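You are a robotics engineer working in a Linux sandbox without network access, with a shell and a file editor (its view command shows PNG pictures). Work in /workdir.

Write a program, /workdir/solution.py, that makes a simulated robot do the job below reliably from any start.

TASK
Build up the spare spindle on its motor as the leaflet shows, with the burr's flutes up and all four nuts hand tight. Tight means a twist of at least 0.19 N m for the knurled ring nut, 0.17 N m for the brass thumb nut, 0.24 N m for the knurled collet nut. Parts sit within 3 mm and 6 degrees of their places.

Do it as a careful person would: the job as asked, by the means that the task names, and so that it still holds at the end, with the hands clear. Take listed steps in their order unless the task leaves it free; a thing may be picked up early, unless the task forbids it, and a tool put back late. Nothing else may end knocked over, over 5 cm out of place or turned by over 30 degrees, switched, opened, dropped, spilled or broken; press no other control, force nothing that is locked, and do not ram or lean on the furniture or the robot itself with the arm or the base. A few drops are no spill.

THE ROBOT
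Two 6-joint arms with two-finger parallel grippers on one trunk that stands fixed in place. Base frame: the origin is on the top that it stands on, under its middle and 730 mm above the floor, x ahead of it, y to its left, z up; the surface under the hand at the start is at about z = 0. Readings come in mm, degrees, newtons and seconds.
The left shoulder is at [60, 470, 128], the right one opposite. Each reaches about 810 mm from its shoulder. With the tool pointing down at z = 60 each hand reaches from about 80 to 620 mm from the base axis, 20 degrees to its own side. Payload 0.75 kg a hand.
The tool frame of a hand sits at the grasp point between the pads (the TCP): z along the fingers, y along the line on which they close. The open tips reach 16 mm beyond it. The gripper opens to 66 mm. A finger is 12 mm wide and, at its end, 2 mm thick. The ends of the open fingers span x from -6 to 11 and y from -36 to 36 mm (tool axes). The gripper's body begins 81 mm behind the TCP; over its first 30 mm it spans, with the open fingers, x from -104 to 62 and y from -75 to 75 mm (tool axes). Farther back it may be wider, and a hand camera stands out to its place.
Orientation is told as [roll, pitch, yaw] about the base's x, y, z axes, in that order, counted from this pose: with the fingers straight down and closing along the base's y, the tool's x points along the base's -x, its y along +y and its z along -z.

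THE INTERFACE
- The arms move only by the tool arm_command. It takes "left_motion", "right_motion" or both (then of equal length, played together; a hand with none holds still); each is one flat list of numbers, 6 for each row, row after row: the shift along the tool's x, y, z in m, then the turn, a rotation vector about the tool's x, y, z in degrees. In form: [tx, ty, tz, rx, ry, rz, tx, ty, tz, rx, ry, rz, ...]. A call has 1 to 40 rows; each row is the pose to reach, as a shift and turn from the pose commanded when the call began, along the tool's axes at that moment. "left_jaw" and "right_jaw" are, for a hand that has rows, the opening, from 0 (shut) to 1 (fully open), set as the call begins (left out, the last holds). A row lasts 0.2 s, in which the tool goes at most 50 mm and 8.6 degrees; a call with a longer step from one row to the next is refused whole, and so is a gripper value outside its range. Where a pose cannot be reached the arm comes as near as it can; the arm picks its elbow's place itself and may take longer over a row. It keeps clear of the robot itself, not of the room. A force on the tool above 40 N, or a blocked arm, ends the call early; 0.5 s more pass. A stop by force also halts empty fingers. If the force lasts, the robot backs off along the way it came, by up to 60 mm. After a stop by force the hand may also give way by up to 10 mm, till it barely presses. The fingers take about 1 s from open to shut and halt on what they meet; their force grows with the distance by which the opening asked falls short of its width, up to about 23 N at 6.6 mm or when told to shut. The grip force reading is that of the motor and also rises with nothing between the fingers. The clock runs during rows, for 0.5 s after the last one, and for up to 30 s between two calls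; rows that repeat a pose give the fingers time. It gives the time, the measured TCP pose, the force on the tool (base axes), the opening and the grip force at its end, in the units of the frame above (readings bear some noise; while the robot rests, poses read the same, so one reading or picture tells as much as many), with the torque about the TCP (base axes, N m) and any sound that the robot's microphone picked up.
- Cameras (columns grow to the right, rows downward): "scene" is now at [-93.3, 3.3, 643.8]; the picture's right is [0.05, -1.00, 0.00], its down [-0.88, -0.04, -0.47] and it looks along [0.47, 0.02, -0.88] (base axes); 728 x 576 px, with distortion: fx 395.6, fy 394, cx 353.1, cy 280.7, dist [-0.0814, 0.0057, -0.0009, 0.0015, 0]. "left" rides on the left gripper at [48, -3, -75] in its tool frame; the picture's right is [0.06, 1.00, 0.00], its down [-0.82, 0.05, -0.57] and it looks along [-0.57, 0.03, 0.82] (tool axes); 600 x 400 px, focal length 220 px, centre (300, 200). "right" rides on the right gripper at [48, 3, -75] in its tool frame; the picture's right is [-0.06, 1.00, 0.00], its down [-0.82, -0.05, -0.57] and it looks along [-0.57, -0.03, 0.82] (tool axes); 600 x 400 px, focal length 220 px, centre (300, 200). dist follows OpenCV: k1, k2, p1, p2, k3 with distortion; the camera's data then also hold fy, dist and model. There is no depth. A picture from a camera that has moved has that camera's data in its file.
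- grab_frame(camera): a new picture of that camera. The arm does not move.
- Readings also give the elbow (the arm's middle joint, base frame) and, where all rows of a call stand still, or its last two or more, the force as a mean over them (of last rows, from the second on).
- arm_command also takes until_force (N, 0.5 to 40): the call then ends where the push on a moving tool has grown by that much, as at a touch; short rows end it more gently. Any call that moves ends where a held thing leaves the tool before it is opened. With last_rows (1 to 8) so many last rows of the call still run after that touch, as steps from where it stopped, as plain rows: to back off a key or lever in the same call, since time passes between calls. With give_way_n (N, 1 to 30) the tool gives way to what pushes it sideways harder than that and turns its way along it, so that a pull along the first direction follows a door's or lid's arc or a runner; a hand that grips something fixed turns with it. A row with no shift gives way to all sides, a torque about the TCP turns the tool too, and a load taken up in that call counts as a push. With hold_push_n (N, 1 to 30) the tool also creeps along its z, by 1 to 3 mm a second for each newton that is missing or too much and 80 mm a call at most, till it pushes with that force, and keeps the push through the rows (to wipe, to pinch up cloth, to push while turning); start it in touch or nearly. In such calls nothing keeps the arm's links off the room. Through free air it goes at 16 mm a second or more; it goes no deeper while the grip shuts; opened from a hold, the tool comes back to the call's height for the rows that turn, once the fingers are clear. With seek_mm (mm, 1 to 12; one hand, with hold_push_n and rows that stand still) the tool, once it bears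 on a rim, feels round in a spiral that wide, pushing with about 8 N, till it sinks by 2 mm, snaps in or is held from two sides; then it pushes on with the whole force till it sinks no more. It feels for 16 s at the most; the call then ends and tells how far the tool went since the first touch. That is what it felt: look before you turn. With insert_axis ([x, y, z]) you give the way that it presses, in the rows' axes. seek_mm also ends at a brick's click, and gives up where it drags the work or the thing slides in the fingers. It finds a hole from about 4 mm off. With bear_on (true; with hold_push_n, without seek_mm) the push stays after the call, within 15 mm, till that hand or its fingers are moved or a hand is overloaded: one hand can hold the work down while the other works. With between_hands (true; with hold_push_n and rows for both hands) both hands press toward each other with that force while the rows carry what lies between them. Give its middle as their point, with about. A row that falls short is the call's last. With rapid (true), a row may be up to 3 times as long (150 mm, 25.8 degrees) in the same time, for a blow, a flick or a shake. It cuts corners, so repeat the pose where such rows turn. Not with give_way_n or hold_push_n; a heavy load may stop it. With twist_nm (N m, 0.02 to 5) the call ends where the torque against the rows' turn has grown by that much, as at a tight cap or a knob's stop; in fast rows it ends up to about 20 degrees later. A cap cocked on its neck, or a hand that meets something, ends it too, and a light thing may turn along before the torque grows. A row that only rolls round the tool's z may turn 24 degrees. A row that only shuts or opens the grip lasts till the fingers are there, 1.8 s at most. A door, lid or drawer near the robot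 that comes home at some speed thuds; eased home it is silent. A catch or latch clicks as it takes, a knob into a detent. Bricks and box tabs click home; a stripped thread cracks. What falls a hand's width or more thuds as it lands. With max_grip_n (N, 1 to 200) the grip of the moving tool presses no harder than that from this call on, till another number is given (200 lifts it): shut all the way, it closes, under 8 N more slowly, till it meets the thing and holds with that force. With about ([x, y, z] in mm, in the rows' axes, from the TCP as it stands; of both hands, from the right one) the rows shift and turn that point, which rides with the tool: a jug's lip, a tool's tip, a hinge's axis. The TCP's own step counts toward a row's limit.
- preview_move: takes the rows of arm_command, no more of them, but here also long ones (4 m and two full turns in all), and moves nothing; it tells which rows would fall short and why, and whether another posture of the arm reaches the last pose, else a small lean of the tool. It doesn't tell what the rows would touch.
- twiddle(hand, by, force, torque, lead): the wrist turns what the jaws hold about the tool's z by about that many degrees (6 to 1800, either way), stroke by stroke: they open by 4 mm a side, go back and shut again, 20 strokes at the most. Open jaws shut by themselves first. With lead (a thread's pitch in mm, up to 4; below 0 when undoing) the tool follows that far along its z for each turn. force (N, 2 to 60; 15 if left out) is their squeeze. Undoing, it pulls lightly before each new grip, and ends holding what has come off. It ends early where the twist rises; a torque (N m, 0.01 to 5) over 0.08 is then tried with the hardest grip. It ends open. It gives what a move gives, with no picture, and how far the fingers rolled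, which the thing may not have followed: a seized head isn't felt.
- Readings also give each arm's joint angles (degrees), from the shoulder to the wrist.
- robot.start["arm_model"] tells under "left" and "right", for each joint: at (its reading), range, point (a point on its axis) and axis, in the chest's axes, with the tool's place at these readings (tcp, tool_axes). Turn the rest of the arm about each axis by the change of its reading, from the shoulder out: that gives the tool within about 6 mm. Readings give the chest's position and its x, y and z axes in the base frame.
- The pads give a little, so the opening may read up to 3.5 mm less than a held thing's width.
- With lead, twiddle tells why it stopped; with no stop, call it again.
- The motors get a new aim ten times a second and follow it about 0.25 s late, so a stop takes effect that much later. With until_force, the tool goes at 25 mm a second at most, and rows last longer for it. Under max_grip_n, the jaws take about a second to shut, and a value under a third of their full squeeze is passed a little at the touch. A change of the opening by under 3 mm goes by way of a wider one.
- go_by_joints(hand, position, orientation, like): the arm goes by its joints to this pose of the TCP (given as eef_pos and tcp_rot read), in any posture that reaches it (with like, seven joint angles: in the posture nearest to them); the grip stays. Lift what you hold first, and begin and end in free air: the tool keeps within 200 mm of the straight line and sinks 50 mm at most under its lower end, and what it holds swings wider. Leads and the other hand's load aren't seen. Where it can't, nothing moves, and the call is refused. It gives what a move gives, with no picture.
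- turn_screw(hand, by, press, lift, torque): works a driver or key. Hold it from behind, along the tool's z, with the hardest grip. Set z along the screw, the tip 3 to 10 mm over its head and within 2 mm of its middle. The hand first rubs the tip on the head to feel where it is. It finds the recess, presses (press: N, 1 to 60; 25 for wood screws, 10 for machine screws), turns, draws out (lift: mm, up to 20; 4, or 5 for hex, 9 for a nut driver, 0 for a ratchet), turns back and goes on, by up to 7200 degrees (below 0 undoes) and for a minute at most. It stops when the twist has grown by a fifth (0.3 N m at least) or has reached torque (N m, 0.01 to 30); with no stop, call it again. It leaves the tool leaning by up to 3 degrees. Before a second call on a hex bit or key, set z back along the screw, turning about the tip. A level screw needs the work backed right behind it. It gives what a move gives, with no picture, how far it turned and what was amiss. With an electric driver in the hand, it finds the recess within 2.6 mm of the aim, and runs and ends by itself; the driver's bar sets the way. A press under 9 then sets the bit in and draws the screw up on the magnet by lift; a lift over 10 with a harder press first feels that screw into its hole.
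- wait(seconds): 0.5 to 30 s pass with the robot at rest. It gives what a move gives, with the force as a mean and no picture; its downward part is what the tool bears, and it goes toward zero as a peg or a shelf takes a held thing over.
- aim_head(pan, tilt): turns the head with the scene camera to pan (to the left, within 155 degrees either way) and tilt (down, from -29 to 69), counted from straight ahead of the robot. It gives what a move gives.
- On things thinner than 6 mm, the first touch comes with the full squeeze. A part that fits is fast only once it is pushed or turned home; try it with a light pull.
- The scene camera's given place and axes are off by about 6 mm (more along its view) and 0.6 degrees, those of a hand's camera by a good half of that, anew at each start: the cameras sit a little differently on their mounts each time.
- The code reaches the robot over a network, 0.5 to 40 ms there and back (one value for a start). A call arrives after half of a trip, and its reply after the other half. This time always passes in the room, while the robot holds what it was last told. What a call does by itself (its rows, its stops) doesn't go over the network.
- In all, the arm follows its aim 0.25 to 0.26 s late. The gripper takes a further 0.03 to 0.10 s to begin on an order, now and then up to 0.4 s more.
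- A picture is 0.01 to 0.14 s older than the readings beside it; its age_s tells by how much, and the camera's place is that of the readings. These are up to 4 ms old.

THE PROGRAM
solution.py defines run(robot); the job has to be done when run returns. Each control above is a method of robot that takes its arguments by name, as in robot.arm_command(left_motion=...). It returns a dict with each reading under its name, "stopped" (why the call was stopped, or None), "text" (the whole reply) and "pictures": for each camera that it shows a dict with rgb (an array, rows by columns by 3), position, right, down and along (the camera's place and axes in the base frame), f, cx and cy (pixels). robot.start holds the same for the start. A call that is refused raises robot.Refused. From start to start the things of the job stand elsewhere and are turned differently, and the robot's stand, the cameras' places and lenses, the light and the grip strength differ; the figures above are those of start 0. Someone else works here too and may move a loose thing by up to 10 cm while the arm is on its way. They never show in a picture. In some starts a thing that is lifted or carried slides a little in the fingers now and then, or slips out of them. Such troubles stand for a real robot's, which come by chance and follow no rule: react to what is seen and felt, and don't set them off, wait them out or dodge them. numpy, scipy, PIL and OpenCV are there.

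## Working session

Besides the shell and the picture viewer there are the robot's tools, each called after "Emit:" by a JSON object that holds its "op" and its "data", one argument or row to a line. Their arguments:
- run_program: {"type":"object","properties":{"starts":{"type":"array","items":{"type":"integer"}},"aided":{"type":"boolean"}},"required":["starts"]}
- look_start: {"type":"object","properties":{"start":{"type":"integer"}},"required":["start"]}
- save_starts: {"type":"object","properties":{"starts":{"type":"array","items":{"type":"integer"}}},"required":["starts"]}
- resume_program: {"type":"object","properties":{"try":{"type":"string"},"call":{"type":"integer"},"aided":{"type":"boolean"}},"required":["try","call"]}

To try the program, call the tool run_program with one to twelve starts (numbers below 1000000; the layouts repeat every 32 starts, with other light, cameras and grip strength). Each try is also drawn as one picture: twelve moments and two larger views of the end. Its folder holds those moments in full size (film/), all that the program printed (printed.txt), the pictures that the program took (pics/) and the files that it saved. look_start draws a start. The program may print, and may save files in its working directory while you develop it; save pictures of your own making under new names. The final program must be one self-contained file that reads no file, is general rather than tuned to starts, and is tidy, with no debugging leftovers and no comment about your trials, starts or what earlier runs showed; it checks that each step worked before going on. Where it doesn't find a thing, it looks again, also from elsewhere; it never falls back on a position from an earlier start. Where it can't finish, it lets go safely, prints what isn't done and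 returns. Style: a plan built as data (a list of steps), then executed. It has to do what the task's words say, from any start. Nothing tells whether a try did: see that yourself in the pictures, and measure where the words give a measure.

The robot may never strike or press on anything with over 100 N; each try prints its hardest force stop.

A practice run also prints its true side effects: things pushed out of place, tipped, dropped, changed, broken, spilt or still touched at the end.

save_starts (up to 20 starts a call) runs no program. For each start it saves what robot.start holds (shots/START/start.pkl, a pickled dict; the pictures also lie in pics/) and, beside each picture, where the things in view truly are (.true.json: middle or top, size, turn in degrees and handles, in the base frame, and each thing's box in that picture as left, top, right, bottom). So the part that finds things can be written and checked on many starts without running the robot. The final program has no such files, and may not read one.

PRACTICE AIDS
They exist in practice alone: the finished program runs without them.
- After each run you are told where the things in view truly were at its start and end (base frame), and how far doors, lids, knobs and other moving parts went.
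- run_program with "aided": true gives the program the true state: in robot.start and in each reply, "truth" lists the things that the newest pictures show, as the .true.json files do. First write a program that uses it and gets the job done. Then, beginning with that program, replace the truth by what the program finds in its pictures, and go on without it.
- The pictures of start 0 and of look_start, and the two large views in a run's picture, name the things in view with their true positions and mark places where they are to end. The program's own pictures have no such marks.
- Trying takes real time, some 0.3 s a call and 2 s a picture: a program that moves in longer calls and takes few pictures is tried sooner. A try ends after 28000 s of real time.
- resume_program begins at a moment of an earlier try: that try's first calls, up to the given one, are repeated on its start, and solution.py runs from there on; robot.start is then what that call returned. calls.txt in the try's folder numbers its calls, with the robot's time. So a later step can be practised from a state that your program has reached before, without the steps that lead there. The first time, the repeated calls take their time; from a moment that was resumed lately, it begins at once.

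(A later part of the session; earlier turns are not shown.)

```bash
cd /workdir; for s in 8 28 122 35 38 39 47 54 57 63; do echo "#### $s"; /tmp/L 021 $s | awk '/^==/{h=$0} /TROUBLE|peck|MOTOR|NO VIEW|^ #/{if(h){print h;h=""}print}' | cut -c1-170; done
```

```text
#### 8
#### 28
== nose housing (599.4, 382)
 peck 126.8
 peck 124.9
 peck 126.1
 peck 125.0
 TROUBLE the nose housing does not sit right (691.3, 459)
== spring collet (1212.3, 799)
 TROUBLE the spring collet is not between the fingers (1325.5, 835)
 TROUBLE the spring collet is not where it was (1346.9, 843)
#### 122
== steel dowel (133.8, 60)
 TROUBLE the steel dowel is not where it was (223.1, 91)
 TROUBLE the steel dowel is not where it was (504.9, 198)
 # 271 arm_command left hand out of reach, approached as far as the arm can: row 25 (row 25: the arm would meet the robot's body; short by 7.0 mm and 5.0 degrees)
 NO VIEW the left arm fell short of its way
 # 273 arm_command left hand out of reach, approached as far as the arm can: row 25 (row 25: the arm would meet the robot's body; short by 10.0 mm and 0.0 degrees)
 NO VIEW the left arm fell short of its way
#### 35
#### 38
== spring collet (989.9, 694)
 TROUBLE the spring collet is not where it was (1008.7, 700)
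#### 39
== end shield (194.9, 95)
 peck 190.6
 peck 188.2
#### 47
#### 54
== steel dowel (141.2, 65)
 TROUBLE the steel dowel does not sit right (188.2, 96)
== ball bearing (262.6, 151)
 TROUBLE the ball bearing is not where it was (273.4, 155)
#### 57
#### 63
== steel dowel (120.3, 59)
 TROUBLE the steel dowel does not sit right (170.4, 92)
== end shield (179.2, 95)
 # 103 arm_command stopped in row 4 (left hand): the held thing left the tool
 TROUBLE the end shield slipped from the fingers (201.8, 104)
 # 146 arm_command stopped in row 7 (right hand): the held thing left the tool
 TROUBLE the end shield slipped from the fingers (308.6, 147)
 peck 189.9
== nose housing (744.8, 428)
 peck 123.9
 peck 126.3
 peck 125.1
 peck 125.3
 TROUBLE the nose housing does not sit right (804.5, 489)
```

View /workdir/runs/021_start122/film.png

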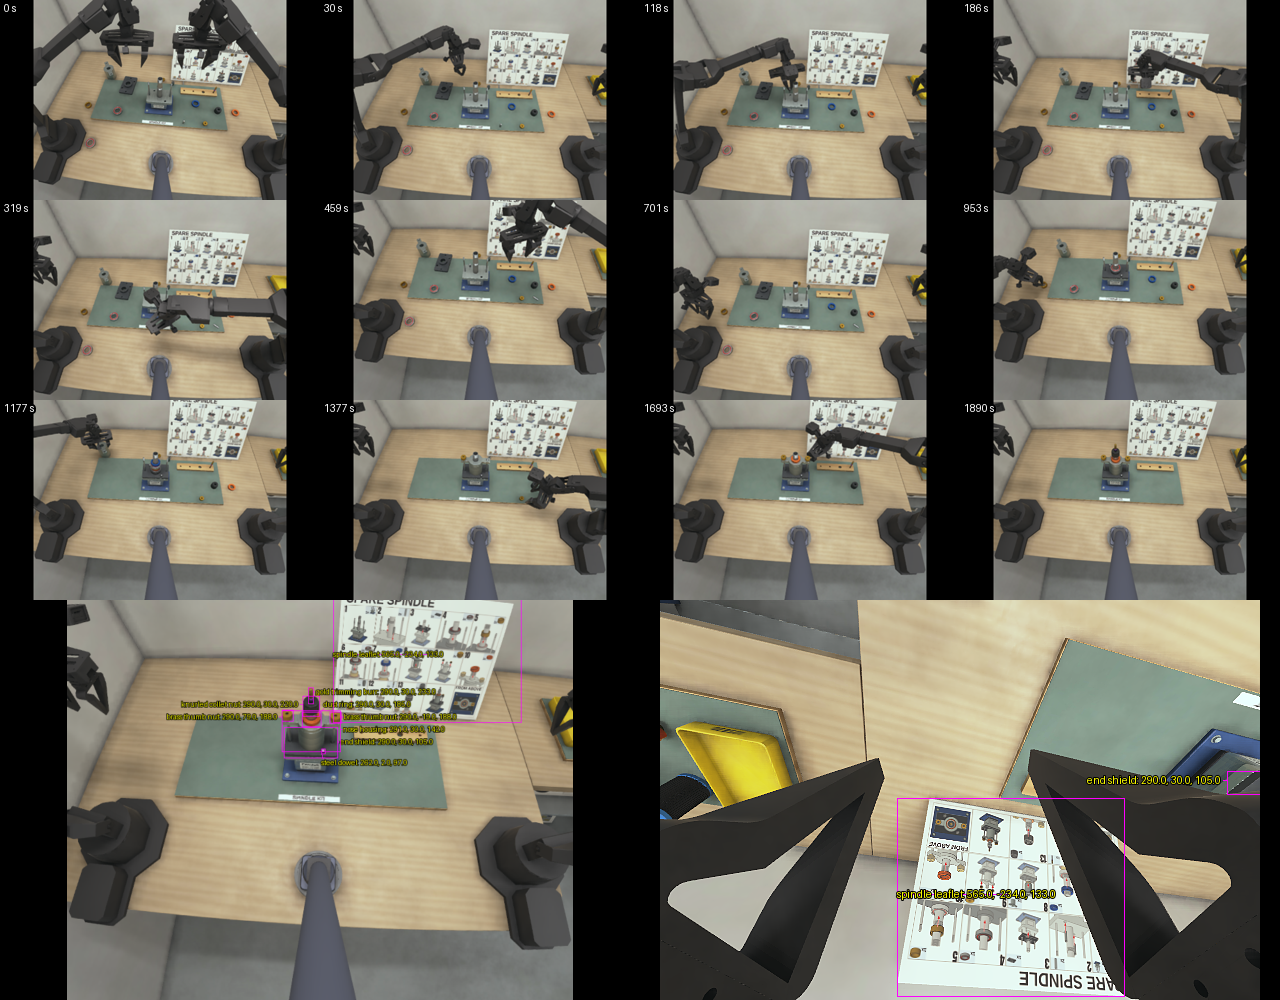

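```bash
cd /workdir && cat /tmp/L; echo; /tmp/L 021 54 | awk '/^== steel/{n++} n==1' | cut -c1-200 | head -50; echo ------; /tmp/L 021 63 | awk '/^== steel/{n++} n==1' | cut -c1-200 | head -50
```

```text
#!/bin/bash
# L run start [from-pattern] [to-pattern] : filtered log
f=/workdir/runs/$1_start$2/log.txt
grep -v "the torque grew by\|preview_move\|arm_command stops so far: ., the hardest at .. N$\|go_by_joints stops" $f | cut -c9- | sed 's/; the commanded pose is now the measured one//; s/  */ /g; s/np.float64//g' | awk -v a="$3" -v b="$4" 'a==""||$0~a{on=1} on&&b!=""&&$0~b&&seen{exit} on{print;seen=1}'

== steel dowel (46.5, 27)
 inspect steel dowel [ 42.69 -252.18 26.93] 0 True 0.94 34 TRUE [ 43. -252. 27.] tilt 0 yaw -4.0
 inspect steel dowel [ 43.07 -251.99 26.69] 0 True 0.84 59 TRUE [ 43. -252. 27.] tilt 0 yaw -4.0
 grip steel dowel left 7.8 lean 50 [20.39 0. 25.63] to [28 28] 1 [-69. 60. 40. 13. 32. -21.] [-37. 27. 88. -56. 76. 111.]
 close 0.88 [ 0.33 0.77 -0.1 0.01 -0.1 0.03] 0.97 TRUE [ 43. -252. 27.] tilt 0 yaw -4.0
 at [-0.26 0.78 0.06 -0.09 0.1 0.11] [-3.9, 12.3, 0.8]
 shut 6.7 [-0.33 0.48 0.1 -0.16 -0.01 0.06]
 fits ([-0.3, 0.5, -0.3, -0.1, -0.5, 0.6], 0.65) ([1.4, 0.5, -4.6, -0.0, -7.3, 0.5], 0.87) 0.91
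 held foot [ 29.91 27.92 115.25] mid [ 30.83 29.36 130.05] 6.6 TRUE [ 29. 27. 129.] tilt 1 yaw -75.0
 fits ([0.1, -0.1, 0.0, -0.2, 0.3, 0.1], 0.87) ([0.1, -0.1, 0.0, -0.2, 0.3, 0.1], 0.87) 0.88
 held foot [ 30.45 27.88 110.8 ] mid [ 30.33 27.82 125.7 ] 0.5 TRUE [ 28. 26. 125.] tilt 8 yaw -91.0
 down 1.5 [1.45 0.88] 103.6 [0.7, -0.2, 1.8] 0.4
 down 1.6 [0.63 0.94] 102.0 [0.3, -0.4, 1.7] 0.2
 down 0.9 [0.83 0.51] 101.1 [1.3, -1.0, 1.9] 0.2
 down 1.8 [0.22 0.85] 99.3 [1.3, -0.3, 1.7] 0.2
 down 1.7 [0.58 0.27] 97.6 [1.0, -0.5, 2.8] 0.2
 down 2.8 [0.94 0.21] 94.8 [0.7, -0.4, 1.5] 0.2
 down 2.2 [0.43 0.76] 92.6 [1.7, 0.4, 2.0] 0.1
 down 2.6 [0.88 0.8 ] 90.0 [0.8, 0.9, 2.3] 0.2
 down 1.2 [0.81 0.96] 88.8 [-0.4, 2.2, 3.5] 0.3
 down 0.3 [0.83 0.94] 88.5 [0.9, 1.2, 4.8] 0.6
 down 1.7 [0.93 0.83] 86.7 [1.7, 0.9, 7.2] 1.2
 down 0.6 [1.08 1.07] 86.2 [1.7, 1.1, 6.4] 1.9
 down 0.3 [1.09 1.08] 85.9 [0.2, 1.8, 3.8] 2.2
 down 1.5 [0.89 1.16] 84.3 [1.5, 0.4, 6.8] 2.8
 down 0.9 [0.79 0.95] 83.4 [1.7, 0.8, 5.8] 3.4
 down 0.3 [0.73 0.89] 83.1 [2.0, 1.4, 6.6] 4.1
 sits 1.1 1.1 [28.04 28.07 81.96] 0.7
 TRUE [28. 28. 97.] tilt 0 yaw -90.0 (141.2, 65)
------
== steel dowel (47.2, 27)
 inspect steel dowel [153.05 51.85 14.93] 0 True 0.94 31 TRUE [153. 52. 15.] tilt 0 yaw -134.0
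 inspect steel dowel [153.5 51.27 14.81] 0 True 0.9 59 TRUE [153. 52. 15.] tilt 0 yaw -134.0
 grip steel dowel left 2.0 lean 20 [10.21 0. 32.75] to [28 28] 1 [-55. 21. 103. 5. 37. -12.] [-59. 20. 86. -21. 79. 107.]
 close 0.94 [-0.36 0.31 -0. -0. -0.04 -0.01] 0.9 TRUE [153. 52. 15.] tilt 0 yaw -134.0
 at [-0.01 0.84 -0.05 0.05 -0.02 0.05] [-3.9, 3.4, 1.1]
 shut 6.7 [-0.45 0.52 -0.01 -0.24 -0.13 0.05]
 fits ([-0.4, -0.3, -0.3, -0.3, -1.2, -0.0], 0.77) ([-0.9, -0.1, -0.1, 0.2, 0.3, -0.2], 0.55) 0.85
 held foot [ 28.04 29.1 110.45] mid [ 28.23 29.07 125.35] 0.7 TRUE [ 28. 29. 125.] tilt 1 yaw 111.0
 down 2.2 [ 1.3 -1.21] 104.3 [0.2, -0.9, 3.1] 0.1
 down 2.9 [ 0.77 -0.22] 101.3 [0.3, -1.5, 3.1] 0.2
 down 2.3 [ 0.46 -0.54] 99.0 [0.7, -0.7, 1.8] 0.2
 down 2.3 [ 0.97 -0.8 ] 96.7 [1.9, -0.9, 2.8] 0.1
 down 1.8 [ 1.07 -0.42] 94.9 [2.3, -1.4, 2.4] 0.1
 down 1.7 [ 0.72 -0.32] 93.2 [0.3, -1.9, 4.2] 0.2
 down 0.4 [ 0.46 -0.34] 92.8 [1.6, -0.7, 10.2] 0.1
 down 2.0 [ 0.1 -0.07] 90.8 [0.6, -1.2, 0.7] 0.0
 down 2.5 [ 0.56 -0.16] 88.3 [0.2, -0.6, 3.6] 0.1
 down 2.1 [0.44 0.18] 86.2 [0.0, -1.1, 2.8] 0.2
 down 2.8 [0.45 0.2 ] 83.4 [0.7, -1.4, 1.9] 0.1
 down 0.9 [0.46 0.04] 82.5 [0.7, -0.7, 6.8] 0.1
 down 0.1 [0.4 0.02] 82.4 [0.9, 0.4, 7.9] 0.1
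 sits 0.86 0.86 [28.25 28. 81.66] 0.9
 TRUE [28. 28. 97.] tilt 0 yaw 111.0 (120.3, 59)
```

```bash
cd /workdir && /tmp/L 021 54 | awk '/^== steel/{n++} /^== end/{exit} n==2' | cut -c1-200 | head -50; echo ------; /tmp/L 021 63 | awk '/^== steel/{n++} /^== end/{exit} n==2' | cut -c1-200 | head -50
```

```text
== steel dowel (141.2, 65)
 inspect steel dowel [ 149.25 -266.19 20.01] 9 False 0.87 26 TRUE [ 150. -266. 15.] tilt 0 yaw 174.0
 inspect steel dowel [ 150.26 -265.8 14.87] 0 True 0.82 39 TRUE [ 150. -266. 15.] tilt 0 yaw 174.0
 grip steel dowel right 1.3 lean 20 [10.21 -0. 32.75] to [-28 -28] 1 [ 33. 17. 110. -4. 36. 4.] [ 73. 25. 78. -20. 67. 59.]
 close 0.93 [-0.02 0.14 0.04 -0.03 -0. -0.01] 0.78 TRUE [ 150. -266. 15.] tilt 0 yaw 174.0
 at [-0.37 -0.07 0.15 0.19 -0.11 -0.28] [5.2, 3.4, -2.1]
 shut 6.6 [ 0.48 -1.26 0.67 0.12 -0.12 -0.27]
 fits ([-0.1, -0.1, -0.0, 0.0, -0.3, -0.0], 0.66) ([-0.2, -0.1, 0.0, -0.0, -0.1, -0.0], 0.67) 0.84
 held foot [-27.14 -26.46 115.72] mid [-27.29 -26.55 130.62] 0.7 TRUE [-28. -26. 131.] tilt 1 yaw 164.0
 down 1.6 [ 0.44 -0.55] 104.6 [-0.3, 0.3, 1.5] 0.4
 down 2.5 [ 0.24 -0.67] 102.1 [-0.2, 0.0, 2.5] 0.4
 down 4.1 [0.02 0.1 ] 98.0 [0.5, 1.5, 1.8] 0.4
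 down 2.5 [ 0.05 -0.17] 95.5 [0.3, 1.4, 3.1] 0.6
 down 2.0 [0.04 0.07] 93.6 [0.4, 1.4, 2.0] 0.6
 down 2.1 [ 0.26 -0.1 ] 91.4 [0.6, 0.9, 2.4] 0.6
 down 1.6 [ 0.51 -0.41] 89.9 [0.5, 0.6, 2.4] 0.7
 down 1.5 [ 0.5 -0.27] 88.4 [-0.9, -0.8, 2.4] 0.7
 down 2.7 [ 0.51 -0.2 ] 85.7 [0.1, 0.1, 3.1] 0.7
 down 2.3 [ 0.65 -0.36] 83.4 [0.4, 0.6, 1.3] 0.8
 down 1.8 [ 0.75 -0.48] 81.6 [0.9, 0.9, 3.2] 0.8
 down 0.3 [ 0.75 -0.49] 81.3 [0.0, -0.2, 4.8] 0.8
 sits 0.56 0.62 [-28.29 -28.89 90.89] 3.8
 TRUE [-28. -28. 97.] tilt 0 yaw 163.0 (188.2, 96)
 TROUBLE the steel dowel does not sit right (188.2, 96)
 sits 0.93 0.93 [-28.03 -28. 82.08] 0.5
 TRUE [-28. -28. 97.] tilt 0 yaw 163.0 (197.9, 99)
------
== steel dowel (120.3, 59)
 inspect steel dowel [150.07 -99.95 14.95] 0 True 1.0 30 TRUE [ 150. -100. 15.] tilt 0 yaw 28.0
 inspect steel dowel [150.24 -99.71 14.79] 0 True 0.92 54 TRUE [ 150. -100. 15.] tilt 0 yaw 28.0
 grip steel dowel right 1.4 lean 20 [10.21 0. 32.75] to [-28 -28] 1 [ 54. 21. 102. 4. 35. -11.] [ 86. 20. 86. -19. 65. 70.]
 close 0.89 [ 0.26 0.44 0.06 0.03 -0.02 -0.04] 0.95 TRUE [ 150. -100. 15.] tilt 0 yaw 28.0
 at [ 0.33 -0.38 0.03 0.12 0.01 0.27] [-1.9, -2.4, 1.2]
 shut 6.6 [ 0.48 -0.6 0.07 0.27 0.11 0.37]
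 fits ([-0.1, -0.0, -0.2, 0.0, -0.4, -0.0], 0.82) ([-0.1, -0.0, -0.2, 0.0, -0.4, -0.0], 0.82) 0.81
 held foot [-27.23 -25.56 112.07] mid [-27.51 -25.53 126.97] 1.1 TRUE [-29. -26. 129.] tilt 1 yaw -12.0
 down 3.5 [-0.1 -0.36] 100.6 [0.2, 2.3, 2.3] 0.1
 down 1.4 [-0.05 -0.17] 99.2 [-0.5, 2.6, 2.1] 0.0
 down 1.4 [-0.16 -0.12] 97.8 [-0.1, -0.4, 2.9] 0.1
 down 1.6 [-0.44 0.01] 96.2 [0.2, 1.4, 2.0] 0.2
 down 1.6 [-0.23 0.31] 94.6 [0.9, 0.1, 2.6] 0.2
 down 2.1 [-0.62 0.51] 92.5 [-0.5, 0.3, 2.9] 0.2
 down 1.8 [ 0.85 -0.06] 90.7 [1.3, 3.0, 3.6] 0.2
 down 0.5 [1.38 0.21] 90.2 [0.7, 1.1, 3.5] 0.3
 down 2.0 [1.57 0.07] 88.2 [1.5, 2.6, 2.1] 0.4
 down 2.1 [1.43 0.15] 86.0 [1.2, 2.5, 3.1] 0.7
 down 2.7 [1.34 0.25] 83.3 [0.8, 0.8, 2.4] 1.0
 down 2.2 [1.43 0.21] 81.1 [0.1, 4.0, 3.0] 1.1
 down 0.9 [1.41 0.26] 80.2 [0.8, 2.6, 5.8] 1.2
 down 0.1 [1.41 0.39] 80.1 [-0.8, 2.0, 10.7] 1.3
 sits 0.72 0.77 [-28.53 -28.04 85.69] 1.3
 TRUE [-28. -28. 97.] tilt 0 yaw -12.0 (170.4, 92)
 TROUBLE the steel dowel does not sit right (170.4, 92)
 sits 0.97 0.97 [-28.12 -27.99 81.84] 0.2
 TRUE [-28. -28. 97.] tilt 0 yaw -12.0 (179.2, 95)
```

```bash
cd /workdir && /tmp/L 021 122 | awk '/^== end/{exit} {print}' | grep -v "^ down\|fits" | cut -c1-330 | head -70
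```

```text
 found [(' bearing', [-62.0, 207.0, 18.0], 0, 0.86), (' bearing', [-235.0, 299.0, 6.0], 0, 0.83), ('ring nut', [18.0, -189.0, 18.0], 0, 0.62), ('ust ring', [-11.0, -401.0, 5.0], 0, 0.79), ('ing burr', [96.0, -290.0, 41.0], 1, 0.79), ('humb nut', [-93.0, -228.0, 19.0], 0, 0.82), ('s spacer', [-40.0, 379.0, 8.0], 0, 0.72), ('humb 
== steel dowel (49.0, 27)
 inspect steel dowel [ -96.01 -124.45 26.95] 0 True 0.88 31 TRUE [ -96. -124. 27.] tilt 0 yaw 170.0
 inspect steel dowel [ -95.96 -124.24 26.88] 0 True 0.88 60 TRUE [ -96. -124. 27.] tilt 0 yaw 170.0
 grip steel dowel left 2.2 lean 20 [10.21 0. 32.75] to [28 28] 1 [-78. 37. 73. 3. 49. 1.] [-51. 31. 68. -17. 86. 115.]
 close 0.83 [ 0.05 0.83 -0.03 -0.03 0.12 -0.01] 0.8 TRUE [ -96. -124. 27.] tilt 0 yaw 170.0
 at [-0.25 0.14 0.07 0.01 -0.16 -0.05] [2.3, -8.2, -0.5]
 shut 6.8 [ 0.56 0.23 0.91 0.3 0.06 -0.03]
 held foot [ 28.26 28.43 115.61] mid [ 28.62 28.57 130.51] 1.5 TRUE [ 28. 28. 130.] tilt 0 yaw 84.0
 sits 0.88 0.88 [28.01 27.87 82.07] 0.4
 TRUE [28. 28. 97.] tilt 0 yaw 85.0 (133.8, 60)
== steel dowel (133.8, 60)
 inspect steel dowel [ 160.77 -128.5 3.53] 90 True 0.96 19 TRUE [ 161. -129. 4.] tilt 90 yaw -89.0
 inspect steel dowel [ 160.5 -128.6 3.59] 90 True 0.64 27 TRUE [ 161. -129. 4.] tilt 90 yaw -89.0
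 grip steel dowel right 15.3 lean 100 [-21.64 -0. 12.03] to [ -78. -288.] 0 [ 45. 40. 70. -7. 64. -131.] [ 54. -0. 132. 0. 60. 3.]
 close 0.81 [-0.02 0.37 0.37 1.95 0.01 -0. ] 0.47 TRUE [ 161. -129. 4.] tilt 90 yaw -89.0
 at [ 0.49 -0.19 -0.93 0.15 0.18 -0.06] [-1.6, -2.4, 2.0]
 shut 6.9 [-0.21 -0.01 0.19 -0.14 -0.04 -0.06]
 held foot [ -79.44 -286.27 33.44] mid [ -87.98 -298.48 33.2 ] 90.9 TRUE [ -88. -299. 35.] tilt 90 yaw 144.0
 inspect steel dowel [ -87.54 -300.45 15.52] 90 True 0.49 15 TRUE [ -87. -300. 16.] tilt 90 yaw 143.0
 inspect steel dowel [ -87.65 -300.25 15.63] 90 True 0.52 32 TRUE [ -87. -300. 16.] tilt 90 yaw 143.0
 inspect steel dowel [ -86.75 -300.8 15.52] 90 True 0.32 21 TRUE [ -87. -300. 16.] tilt 90 yaw 143.0
 TROUBLE the steel dowel is not where it was (223.1, 91)
 found [] unclear []
 found [(' bearing', [-62.0, 207.0, 18.0], 0, 0.88), (' bearing', [-235.0, 299.0, 6.0], 0, 0.83), ('ring nut', [18.0, -189.0, 18.0], 0, 0.58), ('ust ring', [-11.0, -401.0, 5.0], 0, 0.79), ('ing burr', [95.0, -290.0, 42.0], 1, 0.77), ('humb nut', [-93.0, -228.0, 19.0], 0, 0.82), ('s spacer', [-40.0, 379.0, 8.0], 0, 0.79), ('humb 
 inspect steel dowel [ 95.79 -290.64 39.1 ] 0 True 0.4 2 TRUE [ -87. -300. 16.] tilt 90 yaw 143.0
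 inspect steel dowel [ 94.51 -287.63 39.04] 0 True 0.38 3 TRUE [ -87. -300. 16.] tilt 90 yaw 143.0
 inspect steel dowel [ 94.31 -287.23 49.21] 30 False 0.36 1 TRUE [ -87. -300. 16.] tilt 90 yaw 143.0
 found [] unclear [('el dowel', [165.0, 340.0, 4.0], 4)]
 inspect steel dowel [152.1 340.52 3.47] 90 True 0.43 4 TRUE [28. 28. 97.] tilt 0 yaw 85.0
 inspect steel dowel [167.22 343.26 14.89] 0 True 0.42 7 TRUE [28. 28. 97.] tilt 0 yaw 85.0
 inspect steel dowel [161.43 330.01 14.9 ] 0 True 0.45 3 TRUE [28. 28. 97.] tilt 0 yaw 85.0
 found [] unclear [('el dowel', [-131.0, 411.0, 4.0], 5)]
 inspect steel dowel [-130.78 410.22 3.51] 90 True 0.67 2 TRUE [28. 28. 97.] tilt 0 yaw 85.0
 inspect steel dowel [-130.53 411.44 3.48] 90 True 0.76 9 TRUE [28. 28. 97.] tilt 0 yaw 85.0
 inspect steel dowel [-131.32 410.87 3.53] 90 True 0.79 13 TRUE [28. 28. 97.] tilt 0 yaw 85.0
 found [(' bearing', [-62.0, 207.0, 18.0], 0, 0.87), (' bearing', [-235.0, 298.0, 6.0], 0, 0.85), ('ring nut', [18.0, -189.0, 18.0], 0, 0.64), ('ust ring', [-11.0, -401.0, 5.0], 0, 0.76), ('ing burr', [95.0, -290.0, 42.0], 0, 0.71), ('humb nut', [-93.0, -228.0, 19.0], 0, 0.74), ('humb nut', [174.0, -10.0, 7.0], 0, 0.72), ('s spa
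 inspect steel dowel [ -87.58 -300.5 15.54] 90 True 0.59 20 TRUE [ -87. -300. 16.] tilt 90 yaw 143.0
 inspect steel dowel [ -87.7 -300.4 15.66] 90 True 0.56 37 TRUE [ -87. -300. 16.] tilt 90 yaw 143.0
 inspect steel dowel [ -86.84 -301.07 15.49] 90 True 0.37 26 TRUE [ -87. -300. 16.] tilt 90 yaw 143.0
 TROUBLE the steel dowel is not where it was (504.9, 198)
 found [] unclear [('el dowel', [-32.0, 11.0, 24.0], 4)]
 inspect steel dowel [-22.49 5.26 35.15] 0 True 0.0 0 TRUE [28. 28. 97.] tilt 0 yaw 85.0
 found [(' bearing', [-62.0, 207.0, 18.0], 0, 0.88), (' bearing', [-235.0, 298.0, 6.0], 0, 0.83), ('ring nut', [18.0, -189.0, 18.0], 0, 0.59), ('ust ring', [-11.0, -401.0, 5.0], 0, 0.81), ('ing burr', [93.0, -291.0, 42.0], 3, 0.59), ('humb nut', [-93.0, -228.0, 19.0], 0, 0.85), ('s spacer', [-40.0, 380.0, 8.0], 0, 0.76), ('humb 
 inspect steel dowel [39.64 -7.06 23.68] 90 True 0.44 4 TRUE [28. 28. 97.] tilt 0 yaw 85.0
 inspect steel dowel [ 40.96 -10. 29.42] 31 False 0.5 7 TRUE [28. 28. 97.] tilt 0 yaw 85.0
 inspect steel dowel [ 40.36 -19.31 23.68] 90 True 0.46 14 TRUE [28. 28. 97.] tilt 0 yaw 85.0
 found [] unclear []
 found [] unclear [('el dowel', [-131.0, 401.0, 4.0], 2)]
 inspect steel dowel [-139.13 391.79 3.51] 90 True 0.83 3 TRUE [28. 28. 97.] tilt 0 yaw 85.0
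 # 271 arm_command left hand out of reach, approached as far as the arm can: row 25 (row 25: the arm would meet the robot's body; short by 7.0 mm and 5.0 degrees)
 NO VIEW the left arm fell short of its way
 inspect steel dowel [-139.13 391.79 3.51] 90 True 0.83 3 TRUE [28. 28. 97.] tilt 0 yaw 85.0
 # 273 arm_command left hand out of reach, approached as far as the arm can: row 25 (row 25: the arm would meet the robot's body; short by 10.0 mm and 0.0 degrees)
 NO VIEW the left arm fell short of its way
 inspect steel dowel [-139.13 391.79 3.51] 90 True 0.83 3 TRUE [28. 28. 97.] tilt 0 yaw 85.0
 found [(' bearing', [-62.0, 207.0, 18.0], 0, 0.85), (' bearing', [-235.0, 298.0, 6.0], 0, 0.86), ('ring nut', [18.0, -189.0, 18.0], 0, 0.63), ('ust ring', [-11.0, -401.0, 5.0], 0, 0.77), ('ing burr', [95.0, -290.0, 42.0], 0, 0.68), ('humb nut', [174.0, -9.0, 7.0], 0, 0.75), ('humb nut', [-93.0, -228.0, 19.0], 0, 0.77), ('s spac
 inspect steel dowel [ -87.24 -300.36 15.51] 90 True 0.58 19 TRUE [ -87. -300. 16.] tilt 90 yaw 143.0
 inspect steel dowel [ -87.62 -300.36 15.71] 90 True 0.58 37 TRUE [ -87. -300. 16.] tilt 90 yaw 143.0
 inspect steel dowel [ -87.5 -300.41 15.76] 90 True 0.46 39 TRUE [ -87. -300. 16.] tilt 90 yaw 143.0
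 grip steel dowel right 6.0 lean 50 [20.39 -0. 34.63] to [-28 -28] 1 [ 53. 23. 108. 1. 90. 4.] [ 81. 15. 105. -63. 43. 97.]
 close 1.0 [ 0.02 -1.49 0.21 -1.04 -0.01 0.01] 0.62 TRUE [ -87. -300. 16.] tilt 90 yaw 143.0
 at [-0.69 0.1 0.5 0.02 -0.03 -0.03] [2.6, 3.3, -1.3]
 shut 6.5 [-0.69 -0.03 -0.05 -0.22 -0.34 0.07]
 held foot [-28.46 -29.11 112.44] mid [-28.25 -29.23 127.34] 0.9 TRUE [-29. -30. 127.] tilt 179 yaw 154.0
 sits 0.93 0.93 [-28.08 -28.03 81.39] 0.2
 TRUE [-28. -28. 97.] tilt 180 yaw 154.0 (818.3, 328)
```

```bash
cd /workdir && cat /tmp/insp.py; cat dev/g_find.py
```

```text
import re,glob,numpy as np,collections
R=collections.defaultdict(list)
for f in sorted(glob.glob('/workdir/runs/0[12][05689]_start*/log.txt')):
    if f.split('/')[3][:3] in('010',):continue
    seq=[]
    L=[l for l in open(f) if '] ' in l]
    for i,l in enumerate(L):
        m=re.search(r'inspect ([a-z ]+) \[(.*?)\] (\d+) (True|False) ([\d.]+) (-?\d+) (?:TRUE \[(.*?)\] tilt (\d+))?',l)
        if not m:continue
        p=np.array(m[2].split(),float);t=np.array(m[7].split(),float) if m[7] else None
        ok=t is not None and np.linalg.norm((p-t)[:2])<8
        nxt=re.search(r'inspect ([a-z ]+) \[(.*?)\]',L[i+1]) if i+1<len(L) else None
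        last=not(nxt and np.linalg.norm(np.array(nxt[2].split(),float)-p)<14)
        if last:R[m[1],ok].append((int(m[6]),float(m[5]),int(m[3]),f.split('/')[3].replace('_start','/')))
for k in sorted(R):
    v=sorted(R[k]);print(k,len(v),v[:6] if k[1] else v[::-1][:8])
from f_plan import *

# ---------------------------------------------------------------- finding things


def head_view(robot, gaze):
    robot.aim_head(pan=gaze[0], tilt=gaze[1])
    picture = robot.grab_frame(camera="scene")["pictures"]["scene"]
    return View(picture, camera_of(picture))


def find_motor(view):
    """The motor's pose in the base frame, from a head picture placed in that frame; None if it isn't seen."""
    r, g, b = np.moveaxis(view.soft, 2, 0)
    blue = cv2.morphologyEx(((b > 1.35 * r + 4) & (b > 1.12 * g)).astype(np.uint8), cv2.MORPH_CLOSE, np.ones((9, 9)))
    _, _, stats, middles = cv2.connectedComponentsWithStats(blue)
    best = None
    for k in 1 + np.argsort(-stats[1:, cv2.CC_STAT_AREA])[:3]:
        body = Body(RIG, shift(*view.on_level(middles[k], 20)[:2]) @ shift(25))
        for size, swing_ in ((60, 12), (12, 3), (4, 1)):
            steps = np.array([(x, y, 0, 0, 0, a) for x in np.linspace(-size, size, 21)
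                              for y in np.linspace(-size, size, 21) for a in np.linspace(-swing_, swing_, 9)])
            body.T = nudged(body.T, steps[edge_scores(body, [view], steps, spacing=6).argmax()])
        found = fit(body, [view], spread_of(8, 8, 8, 0.7, 0.7, 2), reaches=(5, 4, 3, 2, 1.5))
        if best is None or found.share * found.count > best.share * best.count:
            best = found
    return best.T if best and best.share > 0.3 else None


def find_leaflet(view):
    """The pose of the leaflet's foot, behind the board, from the rim of its white sheet; None if it isn't seen."""
    points, out = SHEET.solids[0].outline(0, 0, 25)
    white, at = view.soft.min(2), np.array([190.0, 0.0, 0.0])
    for half, step, width in (((60, 420, 6), (6, 6, 2), 6), ((6, 6, 2), (1, 1, 0.25), 3)):
        tries = at + np.array(list(itertools.product(*(np.arange(-h, h + 0.1, s) for h, s in zip(half, step)))))
        poses = np.array([pose(rz(a), (x, y, 0)) @ SHEET_LEAN for x, y, a in tries])
        inner, outer = (view.read(white, view.project(np.einsum("mij,nj->mni", poses[:, :3, :3], points + side * out)
                                                      + poses[:, None, :3, 3])) for side in (-width, width))
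        scores = np.clip((inner - outer) / 25, -0.5, 1).mean(1)
        at = tries[scores.argmax()]
    return pose(rz(at[2]), (*at[:2], 0)) @ shift(-2.5) if scores.max() > 0.45 else None


def downhill(xy, radius):
    """The way down if there is a step in the ground within the radius, else None."""
    ways = level(np.arange(0, 360, 15))[:, :2]
    heights = ground(xy + ways * radius)
    return heading((heights.mean() - heights) @ ways) if np.ptp(heights) else None


def tipped(azimuth, tilt):
    return turn(level(azimuth + 90) * tilt)


def stances(kind, xy, askew):
    """The ways a part may rest here, each as (rotation, whether it rests flat); askew, it leans on some other thing."""
    slope = downhill(xy, kind.shape.radius + 5)
    ends = (0,) if kind.either_way or kind in (SHIELD, BURR) else (0, 180)
    spins = [rz(a) for a in ((0,) if kind.round else range(0, 180, 12))]
    found = [(ry(end) @ spin, True) for end in ends for spin in spins]
    if kind is not SHIELD:
        found += [(tipped(a, kind.lying) @ rz(a + roll), True) for a in range(0, 180 if kind.either_way else 360, 15)
                  for roll in ((0,) if kind.round else (-15, 0, 15))]
    if askew or slope is not None:
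        tilts = {SHIELD: (12,) if askew else (8,), HOUSING: (15,)}.get(kind, (15, 30, 48, 68))
        ways = (0,) if not kind.round else (0, -30, 30, 180, 150, 210) if kind.width < 20 else (0, -30, 30)
        found += [(tipped(azimuth, tilt) @ ry(end) @ spin, False) for tilt in tilts for end in ends for spin in spins
                  for azimuth in (range(0, 360, 36) if askew else np.add(ways, slope))]
    return found


def resting_spread(part, shift_=3.0, turn_=6.0):
    """How far a part may be from where it is thought to rest; one that rests flat keeps its height and tilt."""
    tilt = 1.5 if 0.03 < abs(part.T[2, 2]) < 0.5 else 0.4
    spread = spread_of(shift_, shift_, 0.3, tilt, tilt, turn_) if part.flat else spread_of(*[shift_] * 3, *[turn_] * 3)
    return spread_about(spread, inv(part.T) @ pose(p=part.middle)) + spread_of(0, 0, 0, 0, 0, turn_)


def evidence(part, views, covers, steps=np.zeros((1, 6))):
    """How much the pictures speak for a part, at each of some nudges."""
    return edge_scores(part, views, steps, covers, 3.0, 0.2)


def standing_out(part, view):
    """By how much more its colour fills the part's outline than the band round it."""
    hull = carry(part.T, np.concatenate([solid.hull for solid in part.shape.solids]))
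    inside, around = (view.outline(hull, grow) & view.open > 0 for grow in (0, 1 + round(4 * view.f / norm(view.eye - part.middle))))
    inside, around = (tints(view)[part.kind.colour][area].sum() / (area.sum() + 20) for area in (inside, around & ~inside))
    return max(0.0, inside - 2 * around)


def refined(part, views, covers, shift_=3.0, turn_=6.0):
    """The part laid on the edges of the pictures, and scored by those that it meets and misses, and by its colour."""
    spread, start = resting_spread(part, shift_, turn_), part.T
    for size in (1.0, 0.1):
        steps = scatter(spread * size, 500)
        start = nudged(start, steps[edge_scores(Body(part.shape, start), views, steps, covers, 3.0).argmax()])
    found = fit(part, views, 2 * spread, covers, (3, 2, 1.5, 1.5), start)
    part.T, part.share = found.T, found.share
    colours = [standing_out(part, view) for view in views if view.shows(part.middle[None], covers)[0]]
    part.score = found.count * (found.share - 0.35 + 0.04 * part.flat) + 10 * len(colours) * min(colours, default=0)
    return part


def locate(kind, views, xy, radius, covers, askew=False, tries=4):
    """The likeliest pose of a part of this kind near xy; the views come with the best one first."""
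    span = np.arange(-radius, radius + 0.1, max(1.5, radius / 8))
    grid = np.array([(x, y, z) for x in span for y in span for z in (0, -4, 4)])
    rough = []
    for R, flat in stances(kind, xy, askew):
        part = Part(kind, rested(kind.shape, R, xy))
        ways = grid[::3] if flat else grid
        if flat:
            ways = np.c_[ways[:, :2], ground(xy + ways[:, :2]) - carry(part.T, kind.shape.skin(4)[0])[:, 2].min()]
        scores = evidence(part, views[:3], (), np.c_[ways @ R, np.zeros_like(ways)])
        rough.append((scores.max(), shift(*ways[scores.argmax()]) @ part.T, flat))
    rough.sort(key=lambda entry: -entry[0])
    chosen = [(shift(*BURR_HOLE, MAT), False)] if kind is BURR and norm(np.subtract(xy, BURR_HOLE)) < radius + 15 else []
    for _, T, flat in rough:
        if all(angle(T[:3, 2], other[:3, 2]) > 25 or not kind.round and angle(T[:3, 0], other[:3, 0]) > 15 for other, _ in chosen):
            if len(chosen) < tries or flat and abs(T[2, 2]) > 0.99 and len(chosen) < tries + 2:
                chosen.append((T, flat))
    near = carry(chosen[0][0], np.array(list(itertools.product(*np.linspace(kind.shape.low - 8, kind.shape.high + 8, 4).T))))
    covers = [body for body in covers if not all(view.shows(near, [body]).sum() == view.shows(near).sum() for view in views)]
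    return max((refined(Part(kind, T, flat), views, covers) for T, flat in chosen), key=lambda part: part.score)


CELL = 3.0
FIELD = np.stack(np.meshgrid(np.arange(-321, 340, CELL), np.arange(-522, 520, CELL), indexing="ij"), -1)
PLACES = np.dstack([FIELD, ground(FIELD.reshape(-1, 2)).reshape(FIELD.shape[:2])])

# In this order the parts are looked for: the colour that gives them away, and the size of the patch that it makes.
CLUES = (("red", 20, (BEARING,)), ("blue", 18, (RING_NUT,)), ("orange", 17, (DUST_RING,)), ("purple", 5, (BURR,)),
         ("brass", 15, (SPACER, THUMB_NUT)), ("black", 38, (SHIELD,)), ("odd", 30, (HOUSING,)),
         ("odd", 8, (COLLET_NUT, COLLET, DOWEL)), ("upright", 0, (DOWEL,)))
SURE = 0.62               # a share of its edges that leaves little doubt about a part


@functools.lru_cache(24)
def tints(view):
    """Masks of the colours that the parts have; the green mat serves to judge them."""
    soft, mat = view.soft, PLACES[::4, ::4][PLACES[::4, ::4, 2] == MAT]
    mat = mat[view.shows(mat + UP, [Body(RIG, np.eye(4))])]
    green = np.median(view.read(soft, view.project(mat)), 0) if len(mat) > 40 else (130, 150, 135)
    r, g, b = np.moveaxis(np.log(soft / np.float32(green) + 0.03), 2, 0)
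    red, blue, light = r - g, b - g, (r + g + b) / 3
    steel = (red > 0.045) & (red < 0.19) & (blue > 0.01) & (blue < 0.17)
    edgy = cv2.morphologyEx((norm(view.grain, axis=2) > 0.3).astype(np.uint8), cv2.MORPH_CLOSE, np.ones((5, 5))) > 0
    return {"blue": (red < -0.12) & (blue > 0.3), "orange": (red > 0.42) & (blue < -0.2) & (blue > -1.15 * red),
            "brass": (blue < -0.38) & (blue < -1.3 * red), "red": (red > 0.38) & (np.abs(blue) < 0.14),
            "purple": (red > 0.25) & (blue > 0.2), "black": steel & (light < -0.3), "steel": steel & (light > -0.45),
            "odd": steel & (soft.max(2) < 245) | edgy}


def bare(view, bodies):
    """A mask of where the picture should show nothing but the table, the mat and unknown things."""
    free = view.open & view.outline(np.r_[PLACES[::13, ::15], PLACES[::13, ::15] + 30 * UP].reshape(-1, 3))
    for body, solid in ((body, solid) for body in bodies for solid in body.shape.solids):
        if solid is not BOARD:
            free &= 1 - view.outline(carry(body.T, solid.hull), 4)
    rims = view.project(np.concatenate([BOARD.outline(BOARD.r, z, 1.0)[0] for z in (0, MAT / 2, MAT)]))
    u, v = rims[(rims > 0).all(1) & (rims < view.size - 1).all(1)].round().astype(int).T
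    lines = np.zeros_like(free)
    lines[v, u] = 1
    return free & (1 - cv2.dilate(lines, np.ones((7, 7))))


def spots(views, bodies, colour, radius, count):
    """The places where most views agree on an unknown patch of this colour and size, the clearest first."""
    tally, seen = np.zeros((2, 2, *FIELD.shape[:2]))
    for view in views:
        free, near = bare(view, bodies), np.minimum(view.f / norm(PLACES - view.eye, axis=2), 1.0)
        for k, height in enumerate((5, 20)):
            uv = view.project(PLACES + height * UP)
            seen[k] += near * view.read(free, uv)
            tally[k] += near * view.read(free & tints(view)[colour], uv)
    disc = cv2.getStructuringElement(cv2.MORPH_ELLIPSE, (2 * round(radius / CELL) + 1,) * 2).astype(float)
    votes = cv2.filter2D((tally / (seen + 0.2)).max(0), -1, disc / disc.sum(), borderType=cv2.BORDER_CONSTANT)
    found = []
    while len(found) < count and votes.max() > (0.25 if colour == "odd" else 0.04):
        found.append(FIELD.reshape(-1, 2)[votes.argmax()])
        votes[norm(FIELD - found[-1], axis=2) < radius + 16] = 0
    return found


def nearest_views(views, xy, covers, count=4):
    """The views that show a place best."""
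    points = np.r_[xy, ground(np.array([xy]))] + np.array([(9, 0, 8), (-9, 0, 8), (0, 9, 8), (0, -9, 8), (0, 0, 20)])
    merits = [view.shows(points, covers).mean() * view.f / norm(view.eye - points[-1]) for view in views]
    return [views[k] for k in np.argsort(merits)[::-1][:count] if merits[k] > 0.3 * max(merits)]


def comb(kind, views, bodies, count):
    """The places where the edges of the pictures best suit a slim part that stands upright."""
    offsets = np.array(list(itertools.product(np.arange(-12, 12, 1.5), repeat=2)))
    obstacles, found = Obstacles(bodies), []
    for block in FIELD[8::16, 8::16].reshape(-1, 2):
        near = nearest_views(views, block, bodies[:1], 5)
        for xy in block + list(itertools.product((-12, 12), repeat=2)) if near else ():
            feet = np.c_[xy + offsets, ground(xy + offsets)]
            feet = feet[obstacles.distance(feet + 8 * UP) > kind.width / 2]
            if len(feet):
                scores = evidence(Part(kind, shift(*xy, MAT)), near, (), np.c_[feet - (*xy, MAT), 0 * feet])
                found.append((scores.max(), feet[scores.argmax(), :2]))
    chosen = []
    for score, xy in sorted(found, key=lambda entry: -entry[0]):
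        if score > 0 and len(chosen) < count and all(norm(xy - other) > 12 for other in chosen):
            chosen.append(xy)
    return chosen


def suspects(views, bodies, colour, radius, count, vain):
    """Places that are worth trying for parts of this colour, other than those that were tried in vain."""
    count += 3 if colour in ("odd", "upright") else 1
    if colour == "upright":
        places = comb(DOWEL, views, bodies, count + len(vain))
    else:
        places = spots(views, bodies, colour, radius, count + len(vain))
    places = [xy for xy in places if all(norm(xy - other) > 12 for other in vain)]
    return [np.array(BURR_HOLE, float)] * (colour == "purple") + places[:count]


def search(views, covers, known, phantoms=()):
    """The parts of the kit that these pictures show, besides the known ones; and places that need a closer look."""
    parts, unclear = list(known), []
    for colour, radius, kinds in CLUES:
        lacking = {kind: kind.count - sum(part.kind is kind for part in parts) for kind in kinds}
        count, options = sum(lacking.values()), []
        vain = [part.middle[:2] for part in phantoms if part.kind in kinds]
        for xy in suspects(views, covers + parts, colour, radius, count, vain) if count else ():
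            sure = [part for part in options if part.share > SURE]
            if len(sure) >= count and len(kinds) == 1:
                break
            if not any(norm(part.middle[:2] - xy) < part.shape.radius + 6 for part in sure):
                if near := nearest_views(views, xy, covers):
                    options += [locate(kind, near, xy, 7 + radius / 2, covers + parts) for kind in kinds if lacking[kind]]
        for part in sorted(options, key=lambda part: -part.score):
            if lacking[part.kind] and not any(part.meets(other) for other in parts) and all(
                    norm(part.middle[:2] - xy) > 12 for xy in vain):
                if part.share > 0.42 and part.score > 18:
                    lacking[part.kind] -= 1
                    parts.append(part)
                elif part.score > 0:
                    unclear.append(part)
    return parts[len(known):], sorted(unclear, key=lambda part: -part.score)
```

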